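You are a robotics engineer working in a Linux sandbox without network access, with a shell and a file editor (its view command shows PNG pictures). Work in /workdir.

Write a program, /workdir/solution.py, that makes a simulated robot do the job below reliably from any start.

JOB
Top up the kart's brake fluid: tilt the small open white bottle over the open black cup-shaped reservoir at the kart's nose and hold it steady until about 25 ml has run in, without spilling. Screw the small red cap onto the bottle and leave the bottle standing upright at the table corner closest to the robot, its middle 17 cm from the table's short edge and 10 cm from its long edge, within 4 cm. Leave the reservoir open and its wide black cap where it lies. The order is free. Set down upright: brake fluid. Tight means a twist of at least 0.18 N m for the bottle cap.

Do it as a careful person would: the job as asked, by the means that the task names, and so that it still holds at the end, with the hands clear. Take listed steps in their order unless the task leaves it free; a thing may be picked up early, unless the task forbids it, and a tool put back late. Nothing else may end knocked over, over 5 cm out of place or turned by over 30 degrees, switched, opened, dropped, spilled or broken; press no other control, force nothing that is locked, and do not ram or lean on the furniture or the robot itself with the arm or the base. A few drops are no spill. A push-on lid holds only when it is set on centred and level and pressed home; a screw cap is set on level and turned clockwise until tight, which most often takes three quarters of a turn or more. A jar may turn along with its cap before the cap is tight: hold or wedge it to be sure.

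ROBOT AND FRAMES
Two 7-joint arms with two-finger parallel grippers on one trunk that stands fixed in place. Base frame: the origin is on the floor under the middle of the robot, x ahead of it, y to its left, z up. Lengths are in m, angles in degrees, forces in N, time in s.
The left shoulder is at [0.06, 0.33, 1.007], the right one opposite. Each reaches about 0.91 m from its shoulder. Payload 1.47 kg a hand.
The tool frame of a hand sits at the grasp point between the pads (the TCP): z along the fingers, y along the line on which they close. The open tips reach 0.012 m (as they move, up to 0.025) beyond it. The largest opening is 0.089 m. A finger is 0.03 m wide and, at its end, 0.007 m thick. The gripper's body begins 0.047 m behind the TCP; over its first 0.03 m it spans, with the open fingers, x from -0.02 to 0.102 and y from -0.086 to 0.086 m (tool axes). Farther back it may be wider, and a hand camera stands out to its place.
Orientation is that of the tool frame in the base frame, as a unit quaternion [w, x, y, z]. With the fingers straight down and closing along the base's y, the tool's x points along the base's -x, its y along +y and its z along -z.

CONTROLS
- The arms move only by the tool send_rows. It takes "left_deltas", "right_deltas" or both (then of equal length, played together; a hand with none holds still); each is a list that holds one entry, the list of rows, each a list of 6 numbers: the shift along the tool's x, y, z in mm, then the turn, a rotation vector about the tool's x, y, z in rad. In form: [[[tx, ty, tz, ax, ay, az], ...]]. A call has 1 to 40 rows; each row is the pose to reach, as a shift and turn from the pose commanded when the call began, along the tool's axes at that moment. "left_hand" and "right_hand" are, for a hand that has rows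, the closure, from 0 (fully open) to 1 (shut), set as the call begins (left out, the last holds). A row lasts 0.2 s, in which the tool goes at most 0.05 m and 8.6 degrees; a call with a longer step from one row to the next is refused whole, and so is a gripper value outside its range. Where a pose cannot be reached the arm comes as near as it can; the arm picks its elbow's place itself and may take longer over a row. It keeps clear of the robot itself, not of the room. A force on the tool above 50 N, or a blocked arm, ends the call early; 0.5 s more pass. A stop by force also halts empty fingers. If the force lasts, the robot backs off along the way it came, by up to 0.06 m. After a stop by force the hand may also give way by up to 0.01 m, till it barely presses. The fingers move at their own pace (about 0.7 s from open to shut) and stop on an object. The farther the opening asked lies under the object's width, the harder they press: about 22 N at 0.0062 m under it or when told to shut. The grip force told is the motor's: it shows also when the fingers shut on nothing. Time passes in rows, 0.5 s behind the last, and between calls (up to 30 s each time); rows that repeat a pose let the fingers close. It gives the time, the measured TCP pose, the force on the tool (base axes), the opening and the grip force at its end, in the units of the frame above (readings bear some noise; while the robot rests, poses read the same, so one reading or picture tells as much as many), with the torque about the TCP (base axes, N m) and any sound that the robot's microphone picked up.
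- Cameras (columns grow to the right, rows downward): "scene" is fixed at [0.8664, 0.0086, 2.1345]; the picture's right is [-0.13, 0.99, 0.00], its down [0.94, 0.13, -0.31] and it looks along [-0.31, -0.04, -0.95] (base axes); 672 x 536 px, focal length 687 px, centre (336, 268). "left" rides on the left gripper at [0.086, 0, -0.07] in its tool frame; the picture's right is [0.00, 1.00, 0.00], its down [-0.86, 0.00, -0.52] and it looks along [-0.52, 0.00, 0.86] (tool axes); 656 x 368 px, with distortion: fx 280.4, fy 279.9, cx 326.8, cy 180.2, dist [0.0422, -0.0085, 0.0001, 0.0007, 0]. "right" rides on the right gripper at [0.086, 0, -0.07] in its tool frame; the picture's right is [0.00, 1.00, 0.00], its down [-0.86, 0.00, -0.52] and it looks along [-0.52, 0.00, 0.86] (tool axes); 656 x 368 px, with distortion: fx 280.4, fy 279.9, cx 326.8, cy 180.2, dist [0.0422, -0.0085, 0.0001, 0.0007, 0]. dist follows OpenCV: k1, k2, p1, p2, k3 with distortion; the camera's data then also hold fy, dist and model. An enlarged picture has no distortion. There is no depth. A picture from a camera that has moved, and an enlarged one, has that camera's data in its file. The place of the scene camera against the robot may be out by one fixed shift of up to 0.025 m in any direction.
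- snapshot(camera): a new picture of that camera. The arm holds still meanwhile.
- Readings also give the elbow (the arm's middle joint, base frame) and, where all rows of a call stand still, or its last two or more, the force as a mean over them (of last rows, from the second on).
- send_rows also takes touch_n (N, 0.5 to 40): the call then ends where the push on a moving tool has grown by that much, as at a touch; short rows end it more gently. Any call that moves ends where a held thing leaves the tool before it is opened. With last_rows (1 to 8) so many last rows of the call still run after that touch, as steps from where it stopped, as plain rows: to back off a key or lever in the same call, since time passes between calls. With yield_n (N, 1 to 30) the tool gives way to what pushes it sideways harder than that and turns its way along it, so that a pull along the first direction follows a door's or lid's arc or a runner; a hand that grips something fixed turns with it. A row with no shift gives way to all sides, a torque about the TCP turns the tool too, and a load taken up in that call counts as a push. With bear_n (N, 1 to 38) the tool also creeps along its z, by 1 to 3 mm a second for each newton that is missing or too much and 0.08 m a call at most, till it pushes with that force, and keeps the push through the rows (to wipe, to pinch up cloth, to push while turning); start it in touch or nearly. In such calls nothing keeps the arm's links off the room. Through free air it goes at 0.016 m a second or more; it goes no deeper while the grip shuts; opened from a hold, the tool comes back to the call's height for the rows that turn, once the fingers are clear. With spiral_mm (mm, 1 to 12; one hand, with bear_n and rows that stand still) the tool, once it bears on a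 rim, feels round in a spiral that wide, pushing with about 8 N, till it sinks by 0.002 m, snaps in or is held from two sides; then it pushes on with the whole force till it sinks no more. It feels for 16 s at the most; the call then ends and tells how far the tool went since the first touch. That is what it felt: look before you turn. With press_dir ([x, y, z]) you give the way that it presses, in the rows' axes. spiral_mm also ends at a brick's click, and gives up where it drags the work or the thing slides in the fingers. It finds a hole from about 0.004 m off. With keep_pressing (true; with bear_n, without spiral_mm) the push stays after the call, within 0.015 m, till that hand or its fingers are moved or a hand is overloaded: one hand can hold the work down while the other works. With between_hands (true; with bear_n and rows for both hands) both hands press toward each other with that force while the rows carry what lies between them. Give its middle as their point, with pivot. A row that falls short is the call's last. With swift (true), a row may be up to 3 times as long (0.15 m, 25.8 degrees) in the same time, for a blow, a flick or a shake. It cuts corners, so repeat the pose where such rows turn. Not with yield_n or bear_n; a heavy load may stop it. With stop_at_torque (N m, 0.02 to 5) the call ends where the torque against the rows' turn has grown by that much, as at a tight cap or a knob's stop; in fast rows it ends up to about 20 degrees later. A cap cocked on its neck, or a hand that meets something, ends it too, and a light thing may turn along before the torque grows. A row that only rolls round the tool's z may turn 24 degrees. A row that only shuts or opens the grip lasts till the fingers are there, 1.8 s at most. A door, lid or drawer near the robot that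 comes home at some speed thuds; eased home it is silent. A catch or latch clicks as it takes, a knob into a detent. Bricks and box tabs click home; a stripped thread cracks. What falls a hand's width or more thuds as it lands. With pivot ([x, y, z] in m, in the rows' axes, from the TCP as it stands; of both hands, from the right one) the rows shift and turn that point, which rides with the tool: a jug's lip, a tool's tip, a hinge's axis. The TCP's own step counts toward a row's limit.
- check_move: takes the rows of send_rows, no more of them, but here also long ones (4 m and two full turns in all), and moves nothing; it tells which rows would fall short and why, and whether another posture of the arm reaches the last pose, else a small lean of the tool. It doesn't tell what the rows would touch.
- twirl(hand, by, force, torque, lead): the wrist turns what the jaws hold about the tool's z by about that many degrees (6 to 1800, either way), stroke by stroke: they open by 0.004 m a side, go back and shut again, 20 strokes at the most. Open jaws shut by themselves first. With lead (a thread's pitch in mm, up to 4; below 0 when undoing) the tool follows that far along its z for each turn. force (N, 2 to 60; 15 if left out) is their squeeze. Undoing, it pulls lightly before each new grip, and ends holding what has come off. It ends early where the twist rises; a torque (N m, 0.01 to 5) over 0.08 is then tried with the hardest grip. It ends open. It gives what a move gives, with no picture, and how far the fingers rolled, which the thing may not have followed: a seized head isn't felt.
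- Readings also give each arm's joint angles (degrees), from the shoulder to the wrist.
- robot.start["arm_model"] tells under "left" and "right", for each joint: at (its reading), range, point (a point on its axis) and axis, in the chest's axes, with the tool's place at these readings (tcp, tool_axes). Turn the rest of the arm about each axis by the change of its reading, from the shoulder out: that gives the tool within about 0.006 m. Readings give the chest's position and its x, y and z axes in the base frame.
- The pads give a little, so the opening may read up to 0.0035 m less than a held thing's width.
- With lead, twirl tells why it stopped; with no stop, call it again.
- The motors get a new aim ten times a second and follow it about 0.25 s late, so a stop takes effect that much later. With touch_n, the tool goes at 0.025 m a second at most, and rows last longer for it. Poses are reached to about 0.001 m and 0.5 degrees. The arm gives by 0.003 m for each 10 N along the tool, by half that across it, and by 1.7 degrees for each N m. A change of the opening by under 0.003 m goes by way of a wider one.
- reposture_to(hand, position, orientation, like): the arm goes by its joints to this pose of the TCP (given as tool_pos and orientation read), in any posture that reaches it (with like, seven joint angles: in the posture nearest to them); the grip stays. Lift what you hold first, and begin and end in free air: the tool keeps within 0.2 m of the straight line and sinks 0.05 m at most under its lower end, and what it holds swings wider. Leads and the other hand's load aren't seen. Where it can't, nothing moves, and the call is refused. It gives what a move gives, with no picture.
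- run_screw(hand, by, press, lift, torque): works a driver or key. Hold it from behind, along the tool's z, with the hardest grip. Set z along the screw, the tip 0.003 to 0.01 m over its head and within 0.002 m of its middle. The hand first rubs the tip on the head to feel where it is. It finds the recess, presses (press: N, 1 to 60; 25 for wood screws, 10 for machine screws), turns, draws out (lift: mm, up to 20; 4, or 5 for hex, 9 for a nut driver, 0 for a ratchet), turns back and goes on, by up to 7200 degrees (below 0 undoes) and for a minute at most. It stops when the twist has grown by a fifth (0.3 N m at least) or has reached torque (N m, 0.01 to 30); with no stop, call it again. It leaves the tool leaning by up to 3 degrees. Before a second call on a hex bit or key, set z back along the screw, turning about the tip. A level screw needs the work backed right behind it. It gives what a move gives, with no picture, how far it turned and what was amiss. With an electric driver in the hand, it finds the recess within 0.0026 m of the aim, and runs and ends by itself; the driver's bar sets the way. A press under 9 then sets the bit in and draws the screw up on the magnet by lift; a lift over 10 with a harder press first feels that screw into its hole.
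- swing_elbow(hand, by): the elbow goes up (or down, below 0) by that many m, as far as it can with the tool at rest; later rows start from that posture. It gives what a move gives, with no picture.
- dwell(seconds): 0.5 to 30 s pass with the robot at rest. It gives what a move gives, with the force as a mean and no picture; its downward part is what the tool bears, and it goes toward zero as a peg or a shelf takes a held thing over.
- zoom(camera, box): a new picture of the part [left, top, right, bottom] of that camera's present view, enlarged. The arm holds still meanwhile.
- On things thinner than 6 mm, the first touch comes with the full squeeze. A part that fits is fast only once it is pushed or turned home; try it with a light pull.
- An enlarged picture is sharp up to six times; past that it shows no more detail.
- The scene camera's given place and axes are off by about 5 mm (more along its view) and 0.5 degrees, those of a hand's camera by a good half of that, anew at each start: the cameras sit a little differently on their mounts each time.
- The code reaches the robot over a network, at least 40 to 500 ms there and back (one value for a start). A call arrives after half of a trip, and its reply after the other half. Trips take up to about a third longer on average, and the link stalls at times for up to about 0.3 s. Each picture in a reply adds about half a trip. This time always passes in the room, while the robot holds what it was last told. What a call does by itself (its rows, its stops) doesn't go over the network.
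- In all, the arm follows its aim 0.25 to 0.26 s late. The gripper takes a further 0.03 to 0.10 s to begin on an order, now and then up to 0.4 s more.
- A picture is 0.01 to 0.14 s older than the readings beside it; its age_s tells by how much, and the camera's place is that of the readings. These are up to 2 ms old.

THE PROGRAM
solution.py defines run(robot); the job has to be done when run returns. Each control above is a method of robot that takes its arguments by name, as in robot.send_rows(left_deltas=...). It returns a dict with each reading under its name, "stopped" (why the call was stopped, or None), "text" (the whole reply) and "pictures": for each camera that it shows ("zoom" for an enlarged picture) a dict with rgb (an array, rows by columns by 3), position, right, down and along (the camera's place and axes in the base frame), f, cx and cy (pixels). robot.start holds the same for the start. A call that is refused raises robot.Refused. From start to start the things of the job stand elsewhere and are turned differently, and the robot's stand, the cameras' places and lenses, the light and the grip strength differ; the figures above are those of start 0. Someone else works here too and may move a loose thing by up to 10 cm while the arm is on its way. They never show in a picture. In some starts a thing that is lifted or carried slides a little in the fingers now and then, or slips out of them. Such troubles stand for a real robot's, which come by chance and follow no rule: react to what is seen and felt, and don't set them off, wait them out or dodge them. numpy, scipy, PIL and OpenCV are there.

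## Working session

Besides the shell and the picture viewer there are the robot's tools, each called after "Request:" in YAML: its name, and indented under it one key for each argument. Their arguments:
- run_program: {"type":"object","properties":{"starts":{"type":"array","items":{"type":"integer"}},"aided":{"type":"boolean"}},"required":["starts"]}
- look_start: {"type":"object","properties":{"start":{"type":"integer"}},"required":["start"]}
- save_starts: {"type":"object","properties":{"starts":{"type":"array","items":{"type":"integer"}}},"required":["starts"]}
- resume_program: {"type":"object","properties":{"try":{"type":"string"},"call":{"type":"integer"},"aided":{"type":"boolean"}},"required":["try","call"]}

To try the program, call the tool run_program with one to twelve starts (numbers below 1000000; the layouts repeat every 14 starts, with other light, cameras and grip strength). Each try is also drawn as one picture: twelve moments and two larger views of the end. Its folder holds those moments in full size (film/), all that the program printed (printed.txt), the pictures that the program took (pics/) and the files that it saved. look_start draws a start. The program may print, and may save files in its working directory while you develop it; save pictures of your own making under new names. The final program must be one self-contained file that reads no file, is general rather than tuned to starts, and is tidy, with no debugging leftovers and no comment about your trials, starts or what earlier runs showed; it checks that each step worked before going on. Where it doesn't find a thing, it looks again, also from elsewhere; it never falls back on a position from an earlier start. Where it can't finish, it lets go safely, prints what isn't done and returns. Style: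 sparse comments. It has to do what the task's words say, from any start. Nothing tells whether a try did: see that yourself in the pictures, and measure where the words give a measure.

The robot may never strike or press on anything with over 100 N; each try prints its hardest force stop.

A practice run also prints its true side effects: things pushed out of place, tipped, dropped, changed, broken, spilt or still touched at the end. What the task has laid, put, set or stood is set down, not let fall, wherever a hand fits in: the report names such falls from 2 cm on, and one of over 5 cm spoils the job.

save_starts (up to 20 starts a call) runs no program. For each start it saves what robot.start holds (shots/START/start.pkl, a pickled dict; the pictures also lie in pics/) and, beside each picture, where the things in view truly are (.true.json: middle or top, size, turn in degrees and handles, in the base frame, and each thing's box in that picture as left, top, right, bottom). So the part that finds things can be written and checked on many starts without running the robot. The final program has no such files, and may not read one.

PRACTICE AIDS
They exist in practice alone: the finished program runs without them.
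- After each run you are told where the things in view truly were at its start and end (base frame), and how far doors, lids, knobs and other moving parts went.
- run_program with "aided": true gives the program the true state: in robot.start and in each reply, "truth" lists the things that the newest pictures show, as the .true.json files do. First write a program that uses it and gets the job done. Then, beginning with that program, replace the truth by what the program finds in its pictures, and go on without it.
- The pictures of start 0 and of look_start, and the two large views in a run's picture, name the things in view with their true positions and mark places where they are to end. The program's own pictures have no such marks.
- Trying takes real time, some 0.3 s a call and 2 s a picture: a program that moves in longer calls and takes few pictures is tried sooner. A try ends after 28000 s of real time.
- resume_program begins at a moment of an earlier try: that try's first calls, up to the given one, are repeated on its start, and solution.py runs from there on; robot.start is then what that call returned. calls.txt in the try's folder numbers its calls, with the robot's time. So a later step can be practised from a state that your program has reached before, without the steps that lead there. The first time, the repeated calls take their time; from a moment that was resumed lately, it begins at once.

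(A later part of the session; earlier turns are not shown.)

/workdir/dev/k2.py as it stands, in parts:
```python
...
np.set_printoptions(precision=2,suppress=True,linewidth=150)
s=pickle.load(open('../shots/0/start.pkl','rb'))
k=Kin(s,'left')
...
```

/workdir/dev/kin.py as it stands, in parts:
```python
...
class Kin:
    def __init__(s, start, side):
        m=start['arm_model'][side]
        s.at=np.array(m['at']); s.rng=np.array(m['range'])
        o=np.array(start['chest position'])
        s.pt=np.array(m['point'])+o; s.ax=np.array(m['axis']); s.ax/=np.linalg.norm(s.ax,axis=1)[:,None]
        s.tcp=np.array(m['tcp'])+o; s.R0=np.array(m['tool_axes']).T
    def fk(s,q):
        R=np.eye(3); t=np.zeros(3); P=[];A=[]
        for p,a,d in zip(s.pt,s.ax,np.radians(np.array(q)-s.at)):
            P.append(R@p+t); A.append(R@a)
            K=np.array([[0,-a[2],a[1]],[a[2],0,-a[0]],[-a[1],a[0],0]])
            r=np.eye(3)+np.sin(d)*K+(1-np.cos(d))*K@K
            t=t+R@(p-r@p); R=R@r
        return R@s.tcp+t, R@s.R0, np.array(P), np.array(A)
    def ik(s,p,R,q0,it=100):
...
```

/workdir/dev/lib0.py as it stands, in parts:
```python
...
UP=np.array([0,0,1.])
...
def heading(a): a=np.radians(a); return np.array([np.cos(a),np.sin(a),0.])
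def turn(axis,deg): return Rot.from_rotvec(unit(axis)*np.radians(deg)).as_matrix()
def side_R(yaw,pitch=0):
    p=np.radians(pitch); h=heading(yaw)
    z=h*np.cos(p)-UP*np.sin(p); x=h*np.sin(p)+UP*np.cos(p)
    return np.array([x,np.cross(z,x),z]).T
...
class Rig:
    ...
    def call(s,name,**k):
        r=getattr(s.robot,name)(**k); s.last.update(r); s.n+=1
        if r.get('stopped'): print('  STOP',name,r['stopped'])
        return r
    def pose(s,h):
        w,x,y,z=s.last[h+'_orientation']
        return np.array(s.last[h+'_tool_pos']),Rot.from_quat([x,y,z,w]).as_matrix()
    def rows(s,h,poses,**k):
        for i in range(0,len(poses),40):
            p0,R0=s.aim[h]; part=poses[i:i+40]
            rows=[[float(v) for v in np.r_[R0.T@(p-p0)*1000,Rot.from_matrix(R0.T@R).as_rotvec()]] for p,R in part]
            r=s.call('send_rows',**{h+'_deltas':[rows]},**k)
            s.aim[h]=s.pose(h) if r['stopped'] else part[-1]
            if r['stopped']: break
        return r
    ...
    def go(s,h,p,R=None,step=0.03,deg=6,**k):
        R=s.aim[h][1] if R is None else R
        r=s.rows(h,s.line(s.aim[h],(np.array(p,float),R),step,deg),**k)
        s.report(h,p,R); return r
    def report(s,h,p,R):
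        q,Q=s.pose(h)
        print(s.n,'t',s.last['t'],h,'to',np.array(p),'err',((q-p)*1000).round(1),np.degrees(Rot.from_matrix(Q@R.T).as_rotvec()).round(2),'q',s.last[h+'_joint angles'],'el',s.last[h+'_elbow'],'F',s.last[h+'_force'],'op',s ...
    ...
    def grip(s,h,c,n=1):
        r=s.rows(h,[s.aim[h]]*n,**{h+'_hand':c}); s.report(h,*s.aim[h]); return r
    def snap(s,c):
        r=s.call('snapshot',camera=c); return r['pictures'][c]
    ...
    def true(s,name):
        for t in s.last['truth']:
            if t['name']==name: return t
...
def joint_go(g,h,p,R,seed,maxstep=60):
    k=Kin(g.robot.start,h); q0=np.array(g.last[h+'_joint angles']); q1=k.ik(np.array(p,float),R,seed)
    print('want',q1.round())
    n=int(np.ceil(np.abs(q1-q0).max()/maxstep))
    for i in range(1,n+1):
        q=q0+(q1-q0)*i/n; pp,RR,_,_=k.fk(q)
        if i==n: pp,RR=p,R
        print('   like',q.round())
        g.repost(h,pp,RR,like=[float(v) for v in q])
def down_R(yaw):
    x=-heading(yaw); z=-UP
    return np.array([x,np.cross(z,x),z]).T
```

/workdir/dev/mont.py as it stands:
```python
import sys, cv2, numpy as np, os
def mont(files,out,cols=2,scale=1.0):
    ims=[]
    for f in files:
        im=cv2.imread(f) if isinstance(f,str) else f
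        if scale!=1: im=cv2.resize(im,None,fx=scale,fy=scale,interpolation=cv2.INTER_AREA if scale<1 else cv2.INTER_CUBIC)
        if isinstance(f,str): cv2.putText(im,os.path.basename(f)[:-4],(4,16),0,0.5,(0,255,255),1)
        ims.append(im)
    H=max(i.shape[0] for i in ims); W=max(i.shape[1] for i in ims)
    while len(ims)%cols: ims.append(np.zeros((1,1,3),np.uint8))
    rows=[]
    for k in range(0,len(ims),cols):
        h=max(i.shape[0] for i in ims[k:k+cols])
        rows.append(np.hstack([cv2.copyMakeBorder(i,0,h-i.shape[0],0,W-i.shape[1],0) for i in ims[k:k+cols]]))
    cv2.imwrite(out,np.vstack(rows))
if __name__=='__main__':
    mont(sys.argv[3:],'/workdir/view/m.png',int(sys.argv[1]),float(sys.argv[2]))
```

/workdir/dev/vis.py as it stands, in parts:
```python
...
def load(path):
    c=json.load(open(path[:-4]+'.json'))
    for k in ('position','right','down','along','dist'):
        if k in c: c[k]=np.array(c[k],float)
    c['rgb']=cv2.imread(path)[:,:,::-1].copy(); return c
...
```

```bash
cd /workdir; cut -c1-260 runs/007_start0/printed.txt | head -40
```

```text
1 t 26.3 left to [ 0.472 -0.118  0.99 ] err [ 0.1  0.2 -2.2] [-0.31  0.03  0.31] q [15.8, 10.2, 39.6, 132.1, -147.1, 52.6, 153.9] el [0.1365, 0.2731, 1.2859] F [0.6, 0.5, -1.6] op 0.0592 22.2
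  STOP send_rows stopped in row 11 (left hand): the force on the tool changed by as much as was asked; the commanded pose now lies on the row's line, as far along as the tool got
2 t 29.3 left to [ 0.472 -0.118  0.972] err [-0.4  1.2  6.3] [-0.15 -0.01  0.3 ] q [16.0, 11.5, 39.5, 132.6, -147.7, 54.2, 154.2] el [0.1444, 0.2699, 1.2882] F [-0.1, 0.4, 0.1] op 0.0592 21.6
t: 29.3
left_tool_pos: [0.4716, -0.1168, 0.9783]
left_orientation: [0.174, 0.712, -0.188, 0.653]
left_force: [-0.1, 0.4, 0.1]
left_wrist_torque: [0.01, -0.03, -0.03]
left_opening: 0.0592
left_grip_force: 21.6
left_joint angles: [16.0, 11.5, 39.5, 132.6, -147.7, 54.2, 154.2]
left_elbow: [0.1444, 0.2699, 1.2882]
right_tool_pos: [0.327, -0.3298, 1.2295]
right_orientation: [0.0, 0.0, 1.0, 0.0]
right_force: [0.4, 0.8, 0.0]
right_wrist_torque: [0.01, -0.02, -0.03]
right_opening: 0.0887
right_grip_force: 0.0
right_joint angles: [-66.6, -42.4, 30.2, 98.8, 22.5, 117.6, 147.5]
right_elbow: [0.0218, -0.1711, 1.2544]
left joints allow a turn about the tool's z of: [330.0, -20.0]
chest position: [-0.0002, -0.0, 1.0069]
chest axes: [[1.0, 0.0, 0.0], [0.0, 1.0, 0.0], [0.0, 0.0, 1.0]]
stopped in row 11 (left hand): the force on the tool changed by as much as was asked; the commanded pose now lies on the row's line, as far along as the tool got
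3 t 30.7 left to [ 0.4716 -0.1168  0.9783] err [-1.  -0.5  0.3] [-0.1  -0.06  0.1 ] q [16.1, 11.4, 39.6, 132.7, -147.6, 54.3, 154.2] el [0.1444, 0.2699, 1.2882] F [0.6, 0.8, 0.0] op 0.0883 0.0
4 t 32.5 left to [ 0.3854 -0.068   0.978 ] err [ 0.4 -1.4 -1. ] [-0.23  0.1  -0.26] q [19.0, -6.8, 43.3, 149.3, -139.6, 53.3, 161.9] el [0.0504, 0.2952, 1.3021] F [0.0, 0.3, 0.3] op 0.0883 0.1
5 t 35.3 left to [ 0.3854 -0.068   1.178 ] err [ 2.5 -0.2  2. ] [-0.23  0.1  -0.11] q [14.2, -30.7, 33.0, 132.7, -123.6, 13.7, 142.2] el [-0.0561, 0.3302, 1.2805] F [-0.5, -0.2, 0.6] op 0.0883 0.1
6 t 40.5 left to [0.42 0.35 1.2 ] err [ 2.6 -0.5 -0.6] [-0.05 -0.12 -0.25] q [-11.4, -59.7, -3.8, 152.2, -126.7, -4.2, 123.3] el [-0.1645, 0.2902, 1.1978] F [0.6, -0.1, -0.4] op 0.0883 0.1
7 t 44.1 right to [ 0.45 -0.1   1.2 ] err [ 1.4  0.6 -0.6] [-0.11  0.    0.  ] q [-90.0, -47.2, 62.9, 72.1, 50.1, 121.8, 175.4] el [0.1104, -0.1304, 1.2246] F [-0.4, 0.1, -0.1] op 0.0887 0.0
8 t 46.0 right to [0.53  0.092 1.098] err [ -56.  -132.6   68.5] [-0.23  0.    0.11] q [-109.0, -69.5, 42.4, 65.1, 87.4, 140.7, 175.4] el [0.1771, -0.0972, 1.1477] F [0.2, 0.3, -0.8] op 0.0887 0.1
10 t 48.5 right to [0.53  0.092 0.988] err [ -56.9 -134.6   69.9] [0. 0. 0.] q [-100.4, -87.1, 45.0, 89.3, 86.6, 135.0, 167.7] el [0.1511, -0.0477, 1.0589] F [-0.7, -0.8, 0.9] op 0.062 0.0
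13 t 52.0 right to [0.53  0.092 0.948] err [ -57.6 -133.9   69.9] [0. 0. 0.] q [-98.0, -92.7, 46.9, 95.5, 88.5, 133.2, 166.9] el [0.1389, -0.0429, 1.0275] F [0.3, 0.7, -0.1] op 0.062 0.1
14 t 53.4 right to [0.53  0.092 0.948] err [ -57.6 -133.9   69.9] [0. 0. 0.] q [-98.0, -92.7, 46.9, 95.6, 88.5, 133.2, 166.9] el [0.1389, -0.0429, 1.0275] F [-0.1, 0.7, 0.1] op 0.0001 17.7
16 t 56.2 right to [0.53  0.092 1.118] err [ -55.2 -134.2   51.6] [-0.23  0.    0.34] q [-109.3, -68.7, 42.9, 64.2, 86.9, 140.5, 175.2] el [0.1774, -0.0983, 1.1507] F [0.6, -0.4, -0.5] op 0.0001 18.3
18 t 61.7 right to [ 0.42 -0.3   1.15] err [ -53.9 -133.3   56. ] [-0.23  0.    0.46] q [-126.1, -60.0, 38.1, 94.0, 44.3, 130.0, 107.0] el [0.2254, -0.1603, 1.1911] F [1.3, -0.5, -0.5] op 0.0001 17.7
19 t 67.0 left to [ 0.3854 -0.068   1.178 ] err [0.4 0.  0.8] [-0.06  0.14 -0.29] q [15.1, -30.8, 32.3, 133.1, -123.3, 13.6, 141.5] el [-0.0547, 0.3312, 1.2823] F [-0.5, 0.8, -0.4] op 0.0883 0.1
20 t 69.8 left to [ 0.3854 -0.068   0.978 ] err [ 0.7 -0.1 -0.1] [ 0.04  0.19 -0.35] q [20.8, -7.4, 41.2, 149.5, -140.1, 52.5, 161.9] el [0.049, 0.2978, 1.3029] F [0.0, 0.4, -0.8] op 0.0883 0.2
[ 0.471 -0.117  0.98 ]
21 t 72.2 left to [ 0.471 -0.117  0.972] err [-0.8 -0.1  1.1] [-0.04  0.21 -0.27] q [17.9, 11.7, 37.4, 132.8, -148.8, 54.0, 155.1] el [0.1453, 0.2695, 1.2849] F [0.1, -0.3, 0.2] op 0.0883 0.0
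22 t 74.1 left to [ 0.471 -0.117  0.972] err [ 0.  -0.4  1.7] [-0.12  0.24 -0.34] q [17.8, 11.7, 37.4, 132.7, -148.8, 54.0, 155.2] el [0.1453, 0.2695, 1.2849] F [-0.3, 0.1, 0.3] op 0.0593 22.2
```

```bash
cd /workdir/dev; sed -n 14,26p ../runs/007_start0/calls.txt; python3 - <<'EOF'
s=open('lib0.py').read()
s=s.replace("""        if r.get('stopped'): print('  STOP',name,r['stopped'])
""","""        if r.get('stopped'): print('  STOP',name,r['stopped'])
        odd=[l for l in r['text'].split('\\n') if not l.startswith(('left_','right_','t:','chest','stopped')) and 'joints allow' not in l and 'times;' not in l and l!='taken']
        if odd: print('  TEXT',name,odd)
""")
s=s.replace("k=Kin(g.robot.start,h)","k=Kin(START,h)")
import pickle
st=pickle.load(open('../shots/0/start.pkl','rb'))
s+="START=%r\n"%{k:st[k] for k in ('arm_model','chest position')}
open('lib0.py','w').write(s)
EOF
cat > k4.py <<'EOF'
from kin import *
from lib0 import look_pose, down_R
np.set_printoptions(precision=2,suppress=True,linewidth=150)
s=pickle.load(open('../shots/0/start.pkl','rb'))
k=Kin(s,'right')
q=[10,10,0,90,0,100,-130]
for p,yaw in (([0.45,-0.1,1.15],-15),([0.53,0.092,1.1],-15),([0.53,0.092,0.948],-15),([0.47,-0.118,1.12],-120),([0.47,-0.118,1.05],-120)):
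    q=k.ik(np.array(p),down_R(yaw),q); _,_,P,A=k.fk(q); print(p,yaw,q.round(),P[3],P[4])
EOF
python3 k4.py
```

```text
14 21.7 s snapshot
15 23.1 s send_rows
16 24.8 s send_rows
17 26.3 s send_rows
18 29.3 s send_rows
19 30.7 s send_rows
20 32.5 s send_rows
21 35.3 s send_rows
22 40.5 s send_rows
23 44.1 s send_rows
24 46.0 s send_rows
25 46.3 s snapshot
26 48.5 s send_rows
[0.45, -0.1, 1.15] -15 [  20.   -3.   10.   90.    0.   93. -135.] [ 0.09 -0.31  1.3 ] [ 0.38 -0.14  1.4 ]Traceback (most recent call last):
  File "/workdir/dev/k4.py", line 8, in <module>
    q=k.ik(np.array(p),down_R(yaw),q); _,_,P,A=k.fk(q); print(p,yaw,q.round(),P[3],P[4])
                                               ~~~~^^^
  File "/workdir/dev/kin.py", line 12, in fk
    for p,a,d in zip(s.pt,s.ax,np.radians(np.array(q)-s.at)):
                                          ~~~~~~~~~~~^~~~~
TypeError: unsupported operand type(s) for -: 'NoneType' and 'float'
```

```bash
cd /workdir/dev; cat > e5.py <<'EOF'
def run(robot):
    g=Rig(robot)
    goal=np.array([0.471,-0.117,0.972]); C=np.array([0.53,0.092,0.948])
    R=side_R(-30,5)
    Rr=down_R(-15)
    joint_go(g,'right',[0.45,-0.2,1.15],Rr,[20,-3,10,90,0,93,-135],maxstep=100)
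    g.go('right',[0.49,0.05,1.09],Rr,step=0.045)
    g.go('right',C+UP*0.06,Rr,right_hand=0.3)
    g.snap('right'); g.snap('scene')
    r=g.go('right',C,Rr,step=0.02)
    g.grip('right',1.0)
    g.snap('right')
    g.go('right',[0.50,0.06,1.05],Rr)
    g.go('right',[0.47,-0.1,1.13],down_R(-60),step=0.045,deg=8)
    g.go('right',[0.52,-0.27,1.13],down_R(-120),step=0.045,deg=8)
    g.go('left',goal-0.1*heading(-30)+UP*0.2,R,step=0.045)
    g.go('left',goal-0.1*heading(-30),R,step=0.045)
    g.go('left',goal,R,step=0.02)
    g.grip('left',1.0)
    g.snap('left')
    Rr=down_R(-120)
    g.go('right',np.r_[goal[:2],1.12],Rr)
    g.snap('right')
    g.go('right',np.r_[goal[:2],1.075],Rr)
    g.snap('right'); g.snap('left'); g.snap('scene')
    print(g.last['text'])
EOF
cat lib0.py kinpart.py e5.py > ../solution.py
```

```text
(no output)
```

Request:
resume_program:
  try: "runs/007_start0"
  call: 22
  aided: true

```text
start 0: the program ran to its end; ended at 83 s after 24 calls; force stops 0; side effects: fluid bottle is still touched; fluid bottle/cap is still touched; picture: runs/008_start0/film.png
truly, at the start (base frame, m): brake fluid bottle middle [0.556, -0.091, 0.98], turned 40.0 degrees; brake fluid reservoir middle [0.63, 0.226, 1.152], turned -45.0 degrees; build table front strip top [0.651, -0.297, 0.92], turned -45.0 degrees; bottle cap middle [0.53, 0.092, 0.929], turned -45.0 degrees; near tie rod middle [0.701, 0.021, 1.074], turned to -0.0 degrees (shut -20.0, open 20.0); near front hub middle [0.708, -0.152, 1.09], turned to -0.0 degrees (shut 0.0, open 360.0)
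truly, at the end (base frame, m): brake fluid bottle middle [0.472, -0.117, 0.98], turned 30.0 degrees; brake fluid reservoir middle [0.63, 0.226, 1.152], turned -45.0 degrees; build table front strip top [0.651, -0.297, 0.92], turned -45.0 degrees; bottle cap middle [0.472, -0.117, 1.06], turned -146.0 degrees; near front hub middle [0.708, -0.152, 1.09], turned to -0.0 degrees (shut 0.0, open 360.0); near front spindle middle [0.726, -0.086, 1.076], turned to -0.0 degrees (shut -27.0, open 27.0); near tie rod middle [0.701, 0.021, 1.074], turned to -0.0 degrees (shut -20.0, open 20.0); brake pedal middle [0.787, 0.069, 1.12], turned to -0.0 degrees (shut 0.0, open 14.0)
truly, parts that move: near tie rod turns from -20 (shut) to 20 (open) degrees: -0 at the start, -0 to -0 on the way, -0 at the end; near front hub turns from 0 (shut) to 360 (open) degrees: -0 at the start, -0 to -0 on the way, -0 at the end; near front spindle turns from -27 (shut) to 27 (open) degrees: -0 at the start, -0 to -0 on the way, -0 at the end; brake pedal turns from 0 (shut) to 14 (open) degrees: -0 at the start, -0 to -0 on the way, -0 at the end; throttle pedal turns from 0 (shut) to 14 (open) degrees: -0 at the start, -0 to -0 on the way, -0 at the end
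1] F [-0.2, 0.3, -0.4] op 0.0887 0.1
4 t 51.7 right to [0.49 0.05 1.09] err [-0.3  0.7 -0.6] [-0.21  0.14  0.07] q [29.6, 22.2, 16.8, 68.7, -6.3, 90.2, -119.9] el [0.1889, -0.2387, 1.2584] F [0.1, -0.1, -0.4] op 0.0887 0.0
5 t 53.6 right to [0.53  0.092 1.008] err [-0.6  0.6  0. ] [-0.21  0.14  0.07] q [32.0, 34.8, 16.3, 63.0, -9.3, 83.6, -118.4] el [0.2299, -0.2053, 1.2206] F [-0.7, -0.4, 0.0] op 0.0618 0.1
8 t 56.4 right to [0.53  0.092 0.948] err [-0.2 -1.2  1.3] [-0.21  0.14  0.07] q [30.6, 34.5, 16.4, 73.4, -9.6, 73.7, -118.0] el [0.2288, -0.2117, 1.2221] F [-0.3, -0.6, -0.4] op 0.0618 0.0
9 t 57.8 right to [0.53  0.092 0.948] err [-0.5 -1.1  0.9] [-0.21  0.14  0.07] q [30.6, 34.4, 16.5, 73.5, -9.6, 73.6, -118.0] el [0.2288, -0.2117, 1.2221] F [-0.4, 0.7, 0.6] op 0.0344 21.7
11 t 60.4 right to [0.5  0.06 1.05] err [-1.6 -0.5  0. ] [-0.11  0.01  0.07] q [28.5, 23.8, 18.1, 73.1, -7.3, 84.4, -119.2] el [0.1963, -0.2372, 1.2551] F [-0.6, -0.7, 0.6] op 0.0344 21.7
12 t 63.0 right to [ 0.47 -0.1   1.13] err [-0.7 -1.9 -0.5] [ 0.04 -0.16  0.1 ] q [18.9, -0.8, 10.1, 91.1, 0.1, 89.4, -91.0] el [0.0998, -0.3042, 1.3028] F [0.1, 0.0, 0.0] op 0.0344 21.9
13 t 66.2 right to [ 0.52 -0.27  1.13] err [ 0.2  0.  -0.1] [-0.04 -0.16  0.  ] q [7.5, -1.5, 0.0, 91.9, -0.1, 89.5, -52.5] el [0.1027, -0.3228, 1.3002] F [-0.4, -0.5, -0.1] op 0.0344 21.6
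14 t 69.8 left to [ 0.3844 -0.067   1.172 ] err [ 1.4 -0.7  0.8] [0.06 0.18 0.16] q [16.1, -30.4, 32.3, 134.0, -122.3, 15.2, 140.7] el [-0.0541, 0.3351, 1.2817] F [0.3, -0.1, 0.7] op 0.0884 0.1
15 t 72.0 left to [ 0.3844 -0.067   0.972 ] err [ 0.4 -1.1  0.5] [0.06 0.18 0.32] q [19.4, -6.2, 43.3, 149.7, -139.0, 54.1, 161.4] el [0.0545, 0.2935, 1.3026] F [0.2, -0.9, 0.3] op 0.0884 0.0
16 t 74.4 left to [ 0.471 -0.117  0.972] err [-0.2  0.7  1.7] [0.17 0.24 0.37] q [16.4, 11.9, 39.1, 132.8, -147.8, 54.5, 154.2] el [0.1461, 0.271, 1.2849] F [-0.1, 0.1, 0.1] op 0.0884 0.0
17 t 76.3 left to [ 0.471 -0.117  0.972] err [-0.5  0.6  1.9] [0.15 0.16 0.39] q [16.4, 11.8, 39.1, 132.9, -147.8, 54.4, 154.2] el [0.1479, 0.2689, 1.2836] F [-0.3, 0.7, 0.2] op 0.059 21.7
19 t 79.4 right to [ 0.471 -0.117  1.12 ] err [0.5 0.5 2.9] [-0.04 -0.16  0.1 ] q [16.7, -2.0, 10.5, 93.6, 0.2, 88.3, -32.9] el [0.0976, -0.3092, 1.3011] F [0.1, 0.3, 0.1] op 0.0344 21.8
21 t 81.2 right to [ 0.471 -0.117  1.075] err [1.  0.5 0. ] [-0.04 -0.16  0.1 ] q [16.6, -3.1, 10.5, 102.6, 0.4, 80.3, -33.1] el [0.092, -0.3131, 1.3029] F [-1.1, -1.4, 0.3] op 0.0344 22.1
taken
```

```bash
cd /workdir; D=$(ls -d runs/* | tail -1); cut -c1-260 $D/printed.txt | head -40; python3 dev/mont.py 3 1 $(ls $D/pics/*.png | grep -v 000_)
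```

```text
want [  14.  -11.    4.   98.    1.   92. -147.]
   like [-40. -32.  21.  99.  15. 109.  49.]
1 t 43.1 right to [ 0.3534 -0.3229  1.2313] err [-0.3 -0.1 -0.1] [-0.13  0.15 -0.11] q [-37.7, -31.5, 20.5, 98.7, 14.4, 109.0, 50.2] el [-0.015, -0.2451, 1.2818] F [0.2, -0.4, 0.2] op 0.0887 0.2
   like [-13. -21.  12.  99.   8. 101. -49.]
2 t 46.1 right to [ 0.405  -0.2852  1.203 ] err [ 0.3 -0.4  0.1] [ 0.16 -0.2   0.11] q [-11.0, -21.3, 11.1, 98.7, 7.7, 100.7, -48.7] el [0.0045, -0.3088, 1.2976] F [0.2, -0.4, -0.8] op 0.0887 0.0
   like [  14.  -11.    4.   98.    1.   92. -147.]
3 t 49.0 right to [ 0.45 -0.2   1.15] err [ 0.1  0.  -0.4] [-0.21  0.14  0.18] q [14.2, -10.8, 3.7, 98.3, 0.6, 92.7, -147.3] el [0.0569, -0.3291, 1.3061] F [-0.2, 0.3, -0.4] op 0.0887 0.1
4 t 51.7 right to [0.49 0.05 1.09] err [-0.3  0.7 -0.6] [-0.21  0.14  0.07] q [29.6, 22.2, 16.8, 68.7, -6.3, 90.2, -119.9] el [0.1889, -0.2387, 1.2584] F [0.1, -0.1, -0.4] op 0.0887 0.0
5 t 53.6 right to [0.53  0.092 1.008] err [-0.6  0.6  0. ] [-0.21  0.14  0.07] q [32.0, 34.8, 16.3, 63.0, -9.3, 83.6, -118.4] el [0.2299, -0.2053, 1.2206] F [-0.7, -0.4, 0.0] op 0.0618 0.1
8 t 56.4 right to [0.53  0.092 0.948] err [-0.2 -1.2  1.3] [-0.21  0.14  0.07] q [30.6, 34.5, 16.4, 73.4, -9.6, 73.7, -118.0] el [0.2288, -0.2117, 1.2221] F [-0.3, -0.6, -0.4] op 0.0618 0.0
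9 t 57.8 right to [0.53  0.092 0.948] err [-0.5 -1.1  0.9] [-0.21  0.14  0.07] q [30.6, 34.4, 16.5, 73.5, -9.6, 73.6, -118.0] el [0.2288, -0.2117, 1.2221] F [-0.4, 0.7, 0.6] op 0.0344 21.7
11 t 60.4 right to [0.5  0.06 1.05] err [-1.6 -0.5  0. ] [-0.11  0.01  0.07] q [28.5, 23.8, 18.1, 73.1, -7.3, 84.4, -119.2] el [0.1963, -0.2372, 1.2551] F [-0.6, -0.7, 0.6] op 0.0344 21.7
12 t 63.0 right to [ 0.47 -0.1   1.13] err [-0.7 -1.9 -0.5] [ 0.04 -0.16  0.1 ] q [18.9, -0.8, 10.1, 91.1, 0.1, 89.4, -91.0] el [0.0998, -0.3042, 1.3028] F [0.1, 0.0, 0.0] op 0.0344 21.9
13 t 66.2 right to [ 0.52 -0.27  1.13] err [ 0.2  0.  -0.1] [-0.04 -0.16  0.  ] q [7.5, -1.5, 0.0, 91.9, -0.1, 89.5, -52.5] el [0.1027, -0.3228, 1.3002] F [-0.4, -0.5, -0.1] op 0.0344 21.6
14 t 69.8 left to [ 0.3844 -0.067   1.172 ] err [ 1.4 -0.7  0.8] [0.06 0.18 0.16] q [16.1, -30.4, 32.3, 134.0, -122.3, 15.2, 140.7] el [-0.0541, 0.3351, 1.2817] F [0.3, -0.1, 0.7] op 0.0884 0.1
15 t 72.0 left to [ 0.3844 -0.067   0.972 ] err [ 0.4 -1.1  0.5] [0.06 0.18 0.32] q [19.4, -6.2, 43.3, 149.7, -139.0, 54.1, 161.4] el [0.0545, 0.2935, 1.3026] F [0.2, -0.9, 0.3] op 0.0884 0.0
16 t 74.4 left to [ 0.471 -0.117  0.972] err [-0.2  0.7  1.7] [0.17 0.24 0.37] q [16.4, 11.9, 39.1, 132.8, -147.8, 54.5, 154.2] el [0.1461, 0.271, 1.2849] F [-0.1, 0.1, 0.1] op 0.0884 0.0
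17 t 76.3 left to [ 0.471 -0.117  0.972] err [-0.5  0.6  1.9] [0.15 0.16 0.39] q [16.4, 11.8, 39.1, 132.9, -147.8, 54.4, 154.2] el [0.1479, 0.2689, 1.2836] F [-0.3, 0.7, 0.2] op 0.059 21.7
19 t 79.4 right to [ 0.471 -0.117  1.12 ] err [0.5 0.5 2.9] [-0.04 -0.16  0.1 ] q [16.7, -2.0, 10.5, 93.6, 0.2, 88.3, -32.9] el [0.0976, -0.3092, 1.3011] F [0.1, 0.3, 0.1] op 0.0344 21.8
21 t 81.2 right to [ 0.471 -0.117  1.075] err [1.  0.5 0. ] [-0.04 -0.16  0.1 ] q [16.6, -3.1, 10.5, 102.6, 0.4, 80.3, -33.1] el [0.092, -0.3131, 1.3029] F [-1.1, -1.4, 0.3] op 0.0344 22.1
taken
```

View /workdir/view/m.png

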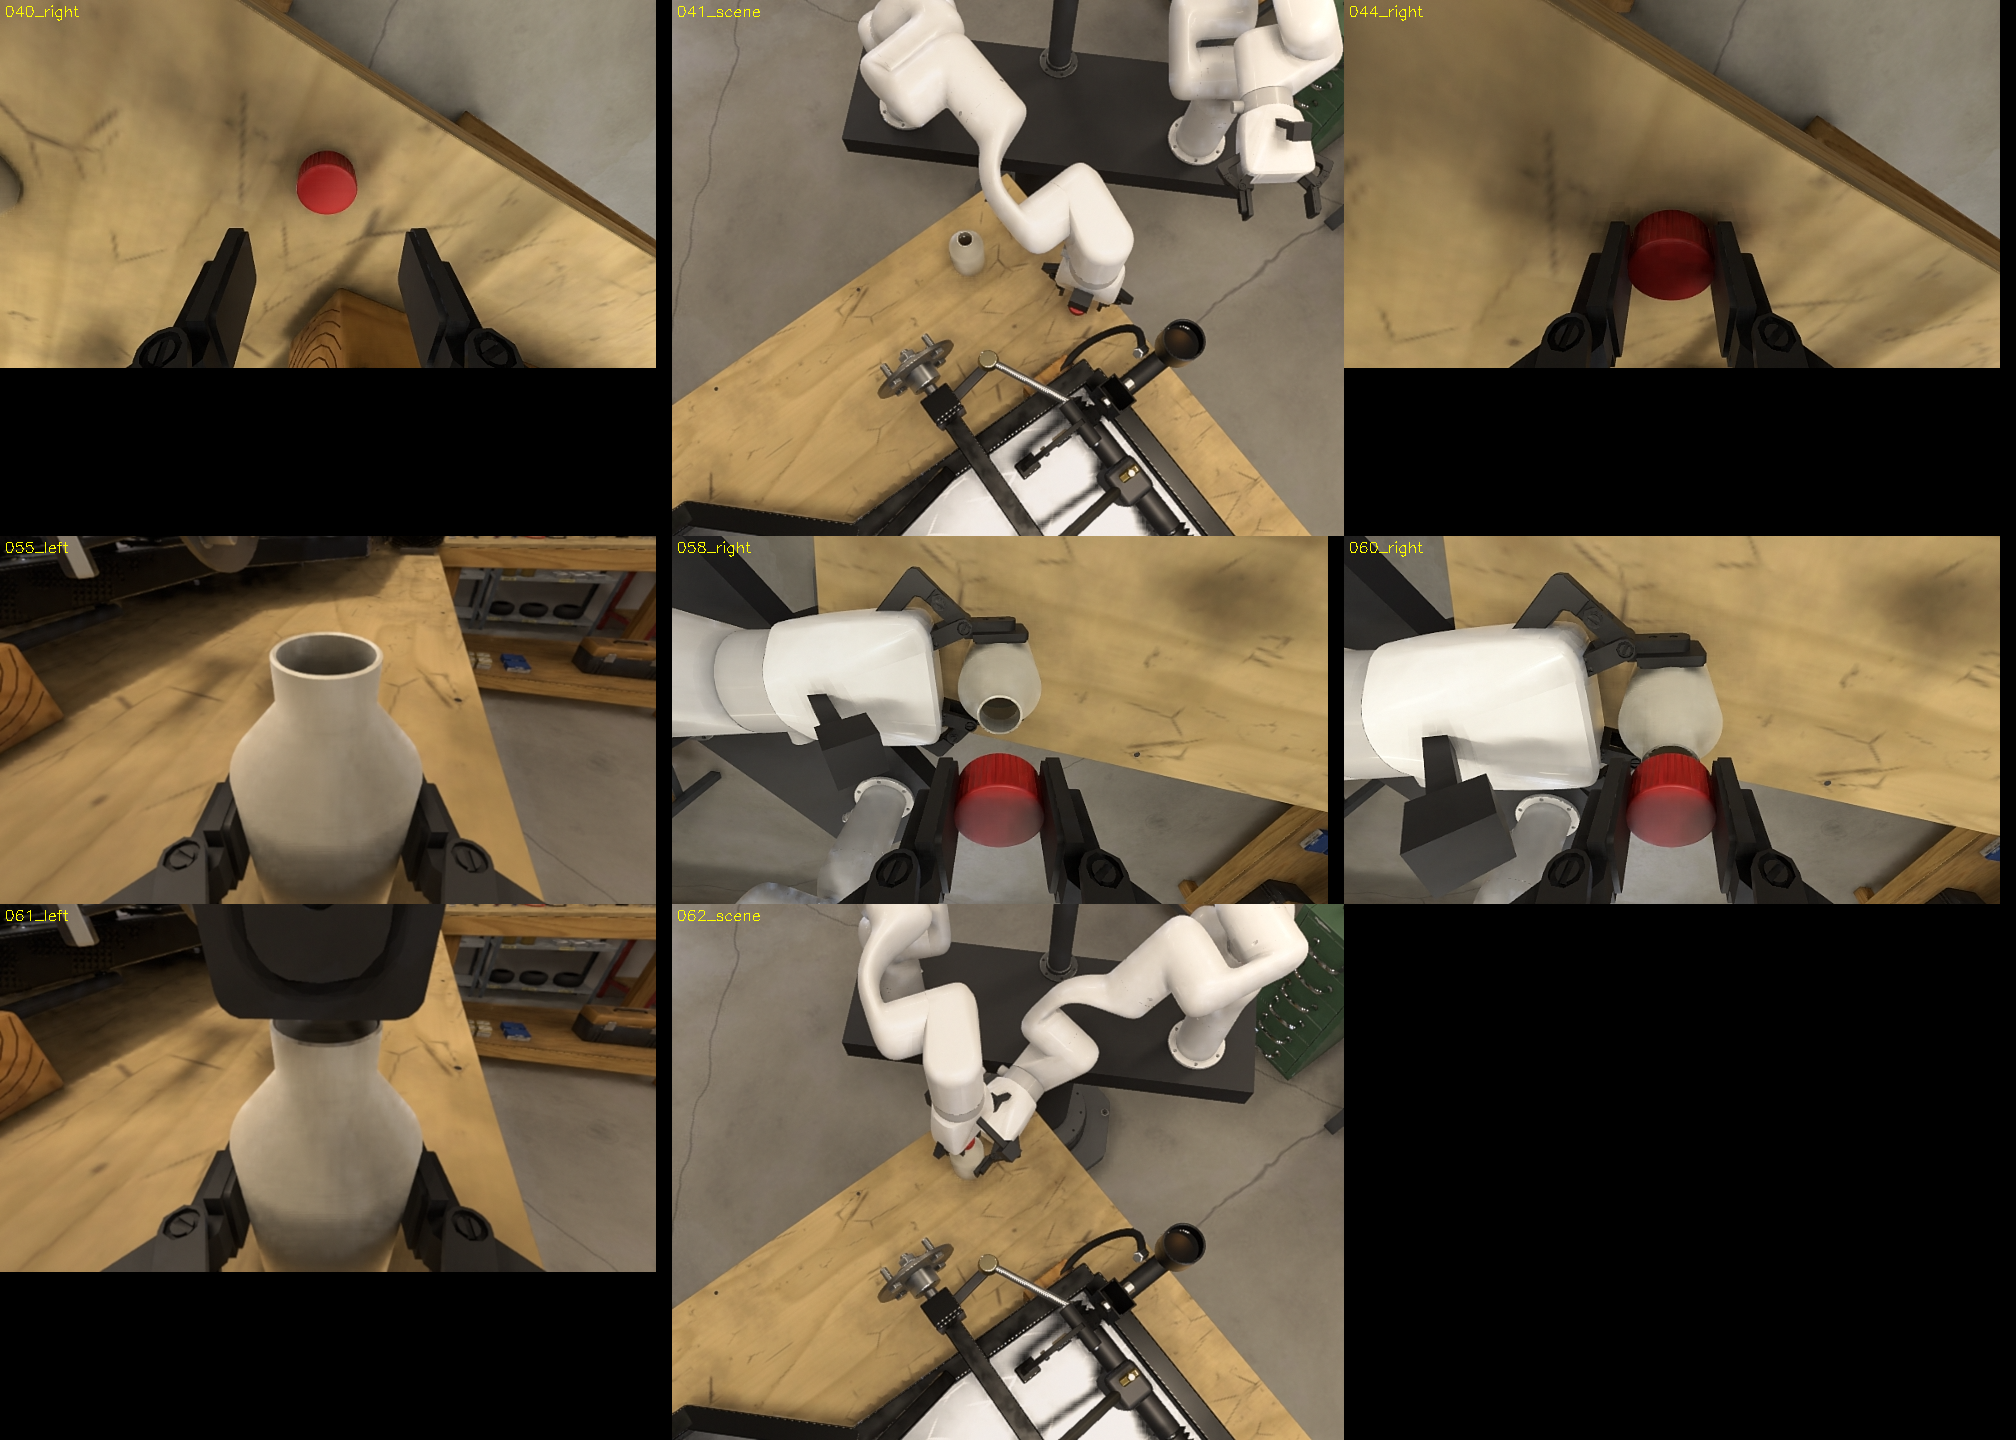

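```bash
cd /workdir/dev; tail -3 ../runs/008_start0/calls.txt; cat > e6.py <<'EOF'
def run(robot):
    g=Rig(robot)
    xy=np.array([0.4715,-0.117])
    Rr=down_R(150)
    g.go('right',np.r_[xy,1.074],Rr,deg=8)
    g.snap('left')
    r=g.go('right',np.r_[xy,1.045],Rr,step=0.003,touch_n=4)
    g.snap('left'); print([t for t in g.last['truth'] if 'cap' in t['name'] or 'bottle' in t['name']])
    r=g.rows('right',[g.aim['right']]*4,bear_n=6); g.report('right',*g.aim['right'])
    print(r['text'])
    r=g.call('twirl',hand='right',by=720,force=15,torque=0.3,lead=3)
    print(r['text'])
    g.aim['right']=g.pose('right')
    g.snap('left'); g.snap('right'); print([t for t in g.last['truth'] if 'cap' in t['name'] or 'bottle' in t['name']])
EOF
cat lib0.py kinpart.py e6.py > ../solution.py
```

```text
44 81.5 s snapshot
45 82.0 s snapshot
46 82.4 s snapshot
```

Request:
resume_program:
  try: "runs/008_start0"
  call: 45
  aided: true

```text
start 0: the program ran to its end; ended at 127 s after 8 calls; force stops 0; side effects: fluid bottle is still touched; picture: runs/009_start0/film.png
truly, at the start (base frame, m): brake fluid bottle middle [0.556, -0.091, 0.98], turned 40.0 degrees; brake fluid reservoir middle [0.63, 0.226, 1.152], turned -45.0 degrees; build table front strip top [0.651, -0.297, 0.92], turned -45.0 degrees; bottle cap middle [0.53, 0.092, 0.929], turned -45.0 degrees; near tie rod middle [0.701, 0.021, 1.074], turned to -0.0 degrees (shut -20.0, open 20.0); near front hub middle [0.708, -0.152, 1.09], turned to -0.0 degrees (shut 0.0, open 360.0)
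truly, at the end (base frame, m): brake fluid bottle middle [0.472, -0.117, 0.98], turned 22.0 degrees; brake fluid reservoir middle [0.63, 0.226, 1.152], turned -45.0 degrees; build table front strip top [0.651, -0.297, 0.92], turned -45.0 degrees; bottle cap middle [0.472, -0.117, 1.034], turned 117.0 degrees; near front hub middle [0.708, -0.152, 1.09], turned to -0.0 degrees (shut 0.0, open 360.0); near front spindle middle [0.726, -0.086, 1.076], turned to -0.0 degrees (shut -27.0, open 27.0); near tie rod middle [0.701, 0.021, 1.074], turned to -0.0 degrees (shut -20.0, open 20.0); brake pedal middle [0.787, 0.069, 1.12], turned to -0.0 degrees (shut 0.0, open 14.0)
truly, parts that move: near tie rod turns from -20 (shut) to 20 (open) degrees: -0 at the start, -0 to -0 on the way, -0 at the end; near front hub turns from 0 (shut) to 360 (open) degrees: -0 at the start, -0 to -0 on the way, -0 at the end; near front spindle turns from -27 (shut) to 27 (open) degrees: -0 at the start, -0 to -0 on the way, -0 at the end; brake pedal turns from 0 (shut) to 14 (open) degrees: -0 at the start, -0 to -0 on the way, -0 at the end; throttle pedal turns from 0 (shut) to 14 (open) degrees: -0 at the start, -0 to -0 on the way, -0 at the end
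e': 'bottle cap', 'centre': [0.47, -0.118, 1.049], 'size': [0.035, 0.035, 0.018], 'yaw': 122.0, 'tilt': 0, 'foot_top_z': [1.04, 1.058]}]
5 t 89.9 right to [ 0.4698 -0.1176  1.0686] err [ 0.5  0.3 -0.2] [ 0.16 -0.28 -0.03] q [14.0, -3.6, 13.1, 104.2, 0.5, 79.1, 57.1] el [0.0905, -0.3116, 1.3032] F [-1.8, -0.6, 4.9] op 0.0342 21.6
t: 89.9
left_tool_pos: [0.4705, -0.1162, 0.9739]
left_orientation: [0.173, 0.712, -0.19, 0.653]
left_force: [0.6, 0.3, 0.3]
left_mean force: [0.35, 0.29, -0.05]
left_wrist_torque: [-0.03, 0.03, 0.02]
left_opening: 0.0592
left_grip_force: 22.4
left_joint angles: [16.9, 11.8, 38.7, 133.0, -148.1, 54.7, 154.4]
left_elbow: [0.146, 0.2698, 1.2828]
right_tool_pos: [0.4703, -0.1173, 1.0684]
right_orientation: [0.001, 0.965, -0.26, 0.003]
right_force: [-1.8, -0.6, 4.9]
right_mean force: [-1.43, -0.6, 4.88]
right_wrist_torque: [0.03, -0.04, -0.01]
right_opening: 0.0342
right_grip_force: 21.6
right_joint angles: [14.0, -3.6, 13.1, 104.2, 0.5, 79.1, 57.1]
right_elbow: [0.0905, -0.3116, 1.3032]
right joints allow a turn about the tool's z of: [110.0, -230.0]
chest position: [-0.0003, -0.0, 1.0069]
chest axes: [[1.0, 0.0, 0.0001], [0.0, 1.0, 0.0], [-0.0001, 0.0, 1.0]]
  STOP twirl the twist at the wrist rose to the torque asked for
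  TEXT twirl ['fingers rolled: 350.0', 'strokes: 5']
t: 126.2
left_tool_pos: [0.4705, -0.1162, 0.9737]
left_orientation: [0.172, 0.713, -0.19, 0.653]
left_force: [-1.1, -0.1, -0.2]
left_mean force: [-0.25, -0.34, 0.03]
left_wrist_torque: [0.01, 0.06, 0.02]
left_opening: 0.0579
left_grip_force: 21.5
left_joint angles: [16.9, 11.8, 38.7, 133.0, -147.9, 54.7, 154.1]
left_elbow: [0.146, 0.2698, 1.2828]
right_tool_pos: [0.4714, -0.1171, 1.0553]
right_orientation: [0.006, 0.978, 0.21, -0.004]
right_force: [-0.7, -0.4, 0.1]
right_mean force: [0.01, 0.11, -0.04]
right_wrist_torque: [-0.03, -0.02, 0.01]
right_opening: 0.0522
right_grip_force: 0.1
right_joint angles: [14.4, -2.7, 12.9, 105.3, 0.0, 78.0, 3.0]
right_elbow: [0.0951, -0.3096, 1.3004]
chest position: [-0.0002, -0.0, 1.0069]
chest axes: [[1.0, 0.0, 0.0], [0.0, 1.0, 0.0], [0.0, 0.0, 1.0]]
fingers rolled: 350.0
strokes: 5
stopped: the twist at the wrist rose to the torque asked for
[{'name': 'brake fluid bottle', 'centre': [0.472, -0.117, 0.98], 'size': [0.06, 0.059, 0.12], 'yaw': 22.0, 'tilt': 0, 'foot_top_z': [0.92, 1.04]}, {'name': 'bottle cap', 'centre': [0.472, -0.117, 1.034], 'size': [0.035, 0.035, 0.018], 'yaw': 117.0, 'tilt': 0, 'foot_top_z': [1.025, 1.043]}]
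```

```bash
cd /workdir; D=$(ls -d runs/* | tail -1); cut -c1-560 $D/printed.txt | head -80; python3 dev/mont.py 2 1 $(ls $D/pics/*.png | tail -4)
```

```text
1 t 85.3 right to [ 0.4715 -0.117   1.074 ] err [-1.6 -1.4  0. ] [-0.36 -0.02 -0.27] q [13.9, -3.4, 13.1, 103.0, 0.5, 80.5, 57.0] el [0.0894, -0.3111, 1.3052] F [0.0, 0.7, 0.0] op 0.0342 21.6
  STOP send_rows stopped in row 6 (right hand): the force on the tool changed by as much as was asked; the commanded pose now lies on the row's line, as far along as the tool got
3 t 87.8 right to [ 0.4715 -0.117   1.045 ] err [-1.7 -0.6 23.6] [-0.36 -0.02 -0.13] q [14.0, -3.4, 13.1, 103.9, 0.5, 79.6, 57.1] el [0.0894, -0.3111, 1.3052] F [0.4, 0.8, 0.5] op 0.0342 22.0
[{'name': 'brake fluid bottle', 'centre': [0.471, -0.117, 0.98], 'size': [0.06, 0.059, 0.12], 'yaw': 30.0, 'tilt': 0, 'foot_top_z': [0.92, 1.04]}, {'name': 'bottle cap', 'centre': [0.47, -0.118, 1.049], 'size': [0.035, 0.035, 0.018], 'yaw': 122.0, 'tilt': 0, 'foot_top_z': [1.04, 1.058]}]
5 t 89.9 right to [ 0.4698 -0.1176  1.0686] err [ 0.5  0.3 -0.2] [ 0.16 -0.28 -0.03] q [14.0, -3.6, 13.1, 104.2, 0.5, 79.1, 57.1] el [0.0905, -0.3116, 1.3032] F [-1.8, -0.6, 4.9] op 0.0342 21.6
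t: 89.9
left_tool_pos: [0.4705, -0.1162, 0.9739]
left_orientation: [0.173, 0.712, -0.19, 0.653]
left_force: [0.6, 0.3, 0.3]
left_mean force: [0.35, 0.29, -0.05]
left_wrist_torque: [-0.03, 0.03, 0.02]
left_opening: 0.0592
left_grip_force: 22.4
left_joint angles: [16.9, 11.8, 38.7, 133.0, -148.1, 54.7, 154.4]
left_elbow: [0.146, 0.2698, 1.2828]
right_tool_pos: [0.4703, -0.1173, 1.0684]
right_orientation: [0.001, 0.965, -0.26, 0.003]
right_force: [-1.8, -0.6, 4.9]
right_mean force: [-1.43, -0.6, 4.88]
right_wrist_torque: [0.03, -0.04, -0.01]
right_opening: 0.0342
right_grip_force: 21.6
right_joint angles: [14.0, -3.6, 13.1, 104.2, 0.5, 79.1, 57.1]
right_elbow: [0.0905, -0.3116, 1.3032]
right joints allow a turn about the tool's z of: [110.0, -230.0]
chest position: [-0.0003, -0.0, 1.0069]
chest axes: [[1.0, 0.0, 0.0001], [0.0, 1.0, 0.0], [-0.0001, 0.0, 1.0]]
  STOP twirl the twist at the wrist rose to the torque asked for
  TEXT twirl ['fingers rolled: 350.0', 'strokes: 5']
t: 126.2
left_tool_pos: [0.4705, -0.1162, 0.9737]
left_orientation: [0.172, 0.713, -0.19, 0.653]
left_force: [-1.1, -0.1, -0.2]
left_mean force: [-0.25, -0.34, 0.03]
left_wrist_torque: [0.01, 0.06, 0.02]
left_opening: 0.0579
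left_grip_force: 21.5
left_joint angles: [16.9, 11.8, 38.7, 133.0, -147.9, 54.7, 154.1]
left_elbow: [0.146, 0.2698, 1.2828]
right_tool_pos: [0.4714, -0.1171, 1.0553]
right_orientation: [0.006, 0.978, 0.21, -0.004]
right_force: [-0.7, -0.4, 0.1]
right_mean force: [0.01, 0.11, -0.04]
right_wrist_torque: [-0.03, -0.02, 0.01]
right_opening: 0.0522
right_grip_force: 0.1
right_joint angles: [14.4, -2.7, 12.9, 105.3, 0.0, 78.0, 3.0]
right_elbow: [0.0951, -0.3096, 1.3004]
chest position: [-0.0002, -0.0, 1.0069]
chest axes: [[1.0, 0.0, 0.0], [0.0, 1.0, 0.0], [0.0, 0.0, 1.0]]
fingers rolled: 350.0
strokes: 5
stopped: the twist at the wrist rose to the torque asked for
[{'name': 'brake fluid bottle', 'centre': [0.472, -0.117, 0.98], 'size': [0.06, 0.059, 0.12], 'yaw': 22.0, 'tilt': 0, 'foot_top_z': [0.92, 1.04]}, {'name': 'bottle cap', 'centre': [0.472, -0.117, 1.034], 'size': [0.035, 0.035, 0.018], 'yaw': 117.0, 'tilt': 0, 'foot_top_z': [1.025, 1.043]}]
```

View /workdir/view/m.png

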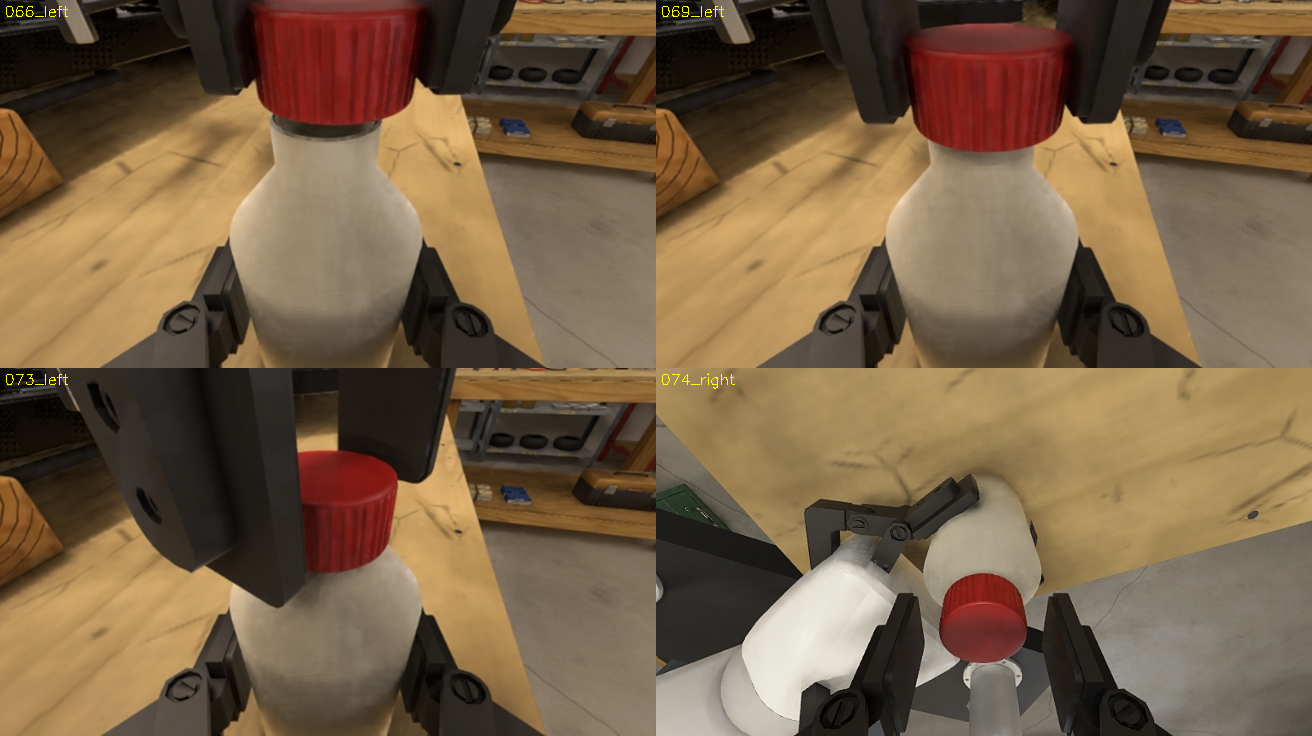

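```bash
cd /workdir/dev; cat > e7.py <<'EOF'
def run(robot):
    g=Rig(robot)
    xy=np.array([0.4715,-0.117])
    def st(tag):
        L=g.last; c=g.true('bottle cap'); b=g.true('brake fluid bottle')
        print(tag,'t',L['t'],'z',L['right_tool_pos'],'J7',L['right_joint angles'][6],'F',L['right_force'],'T',L['right_wrist_torque'],'TL',L['left_wrist_torque'],'op',L['right_opening'],L['left_opening'],'cap',c['centre'],c['yaw'],c['tilt'],'b',b['yaw'])
    Rr=down_R(150)
    g.go('right',np.r_[xy,1.074],Rr,deg=8)
    p,R=g.pose('right')
    g.go('right',np.r_[2*xy-p[:2],1.073],Rr)
    g.snap('left'); st('hover')
    r=g.go('right',np.r_[g.aim['right'][0][:2],1.045],Rr,step=0.004,touch_n=4); st('touch')
    r=g.rows('right',[g.aim['right']]*2,bear_n=8,spiral_mm=3); st('spiral'); print(r['text'][-400:])
    g.aim['right']=g.pose('right')
    g.snap('left')
    print(robot.check_move(right_deltas=[[[0,0,3,0,0,-a] for a in np.radians(np.arange(20,230,20))]])['text'])
    def roll(deg,step,**k):
        p,R=g.aim['right']; n=int(np.ceil(abs(deg)/step))
        for i in range(0,n,7):
            r=g.rows('right',[(g.aim['right'][0],R@turn([0,0,1],deg*j/n)) for j in range(i+1,min(n,i+7)+1)],**k)
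            if r['stopped']: break
        return r
    roll(105,20,stop_at_torque=0.15); st('s1')
    g.grip('right',0.45)
    roll(-240,23); st('back')
    g.go('right',np.r_[g.pose('right')[0][:2],1.055])
    g.grip('right',1.0); st('grip')
    for i in range(6):
        r=roll(40,14,stop_at_torque=0.12); st('s2')
        if r['stopped']: break
    for i in range(8):
        r=roll(4,2); st('fine')
        if abs(g.last['right_wrist_torque'][2])>0.45: break
    g.snap('left')
EOF
cat lib0.py kinpart.py e7.py > ../solution.py
```

```text
(no output)
```

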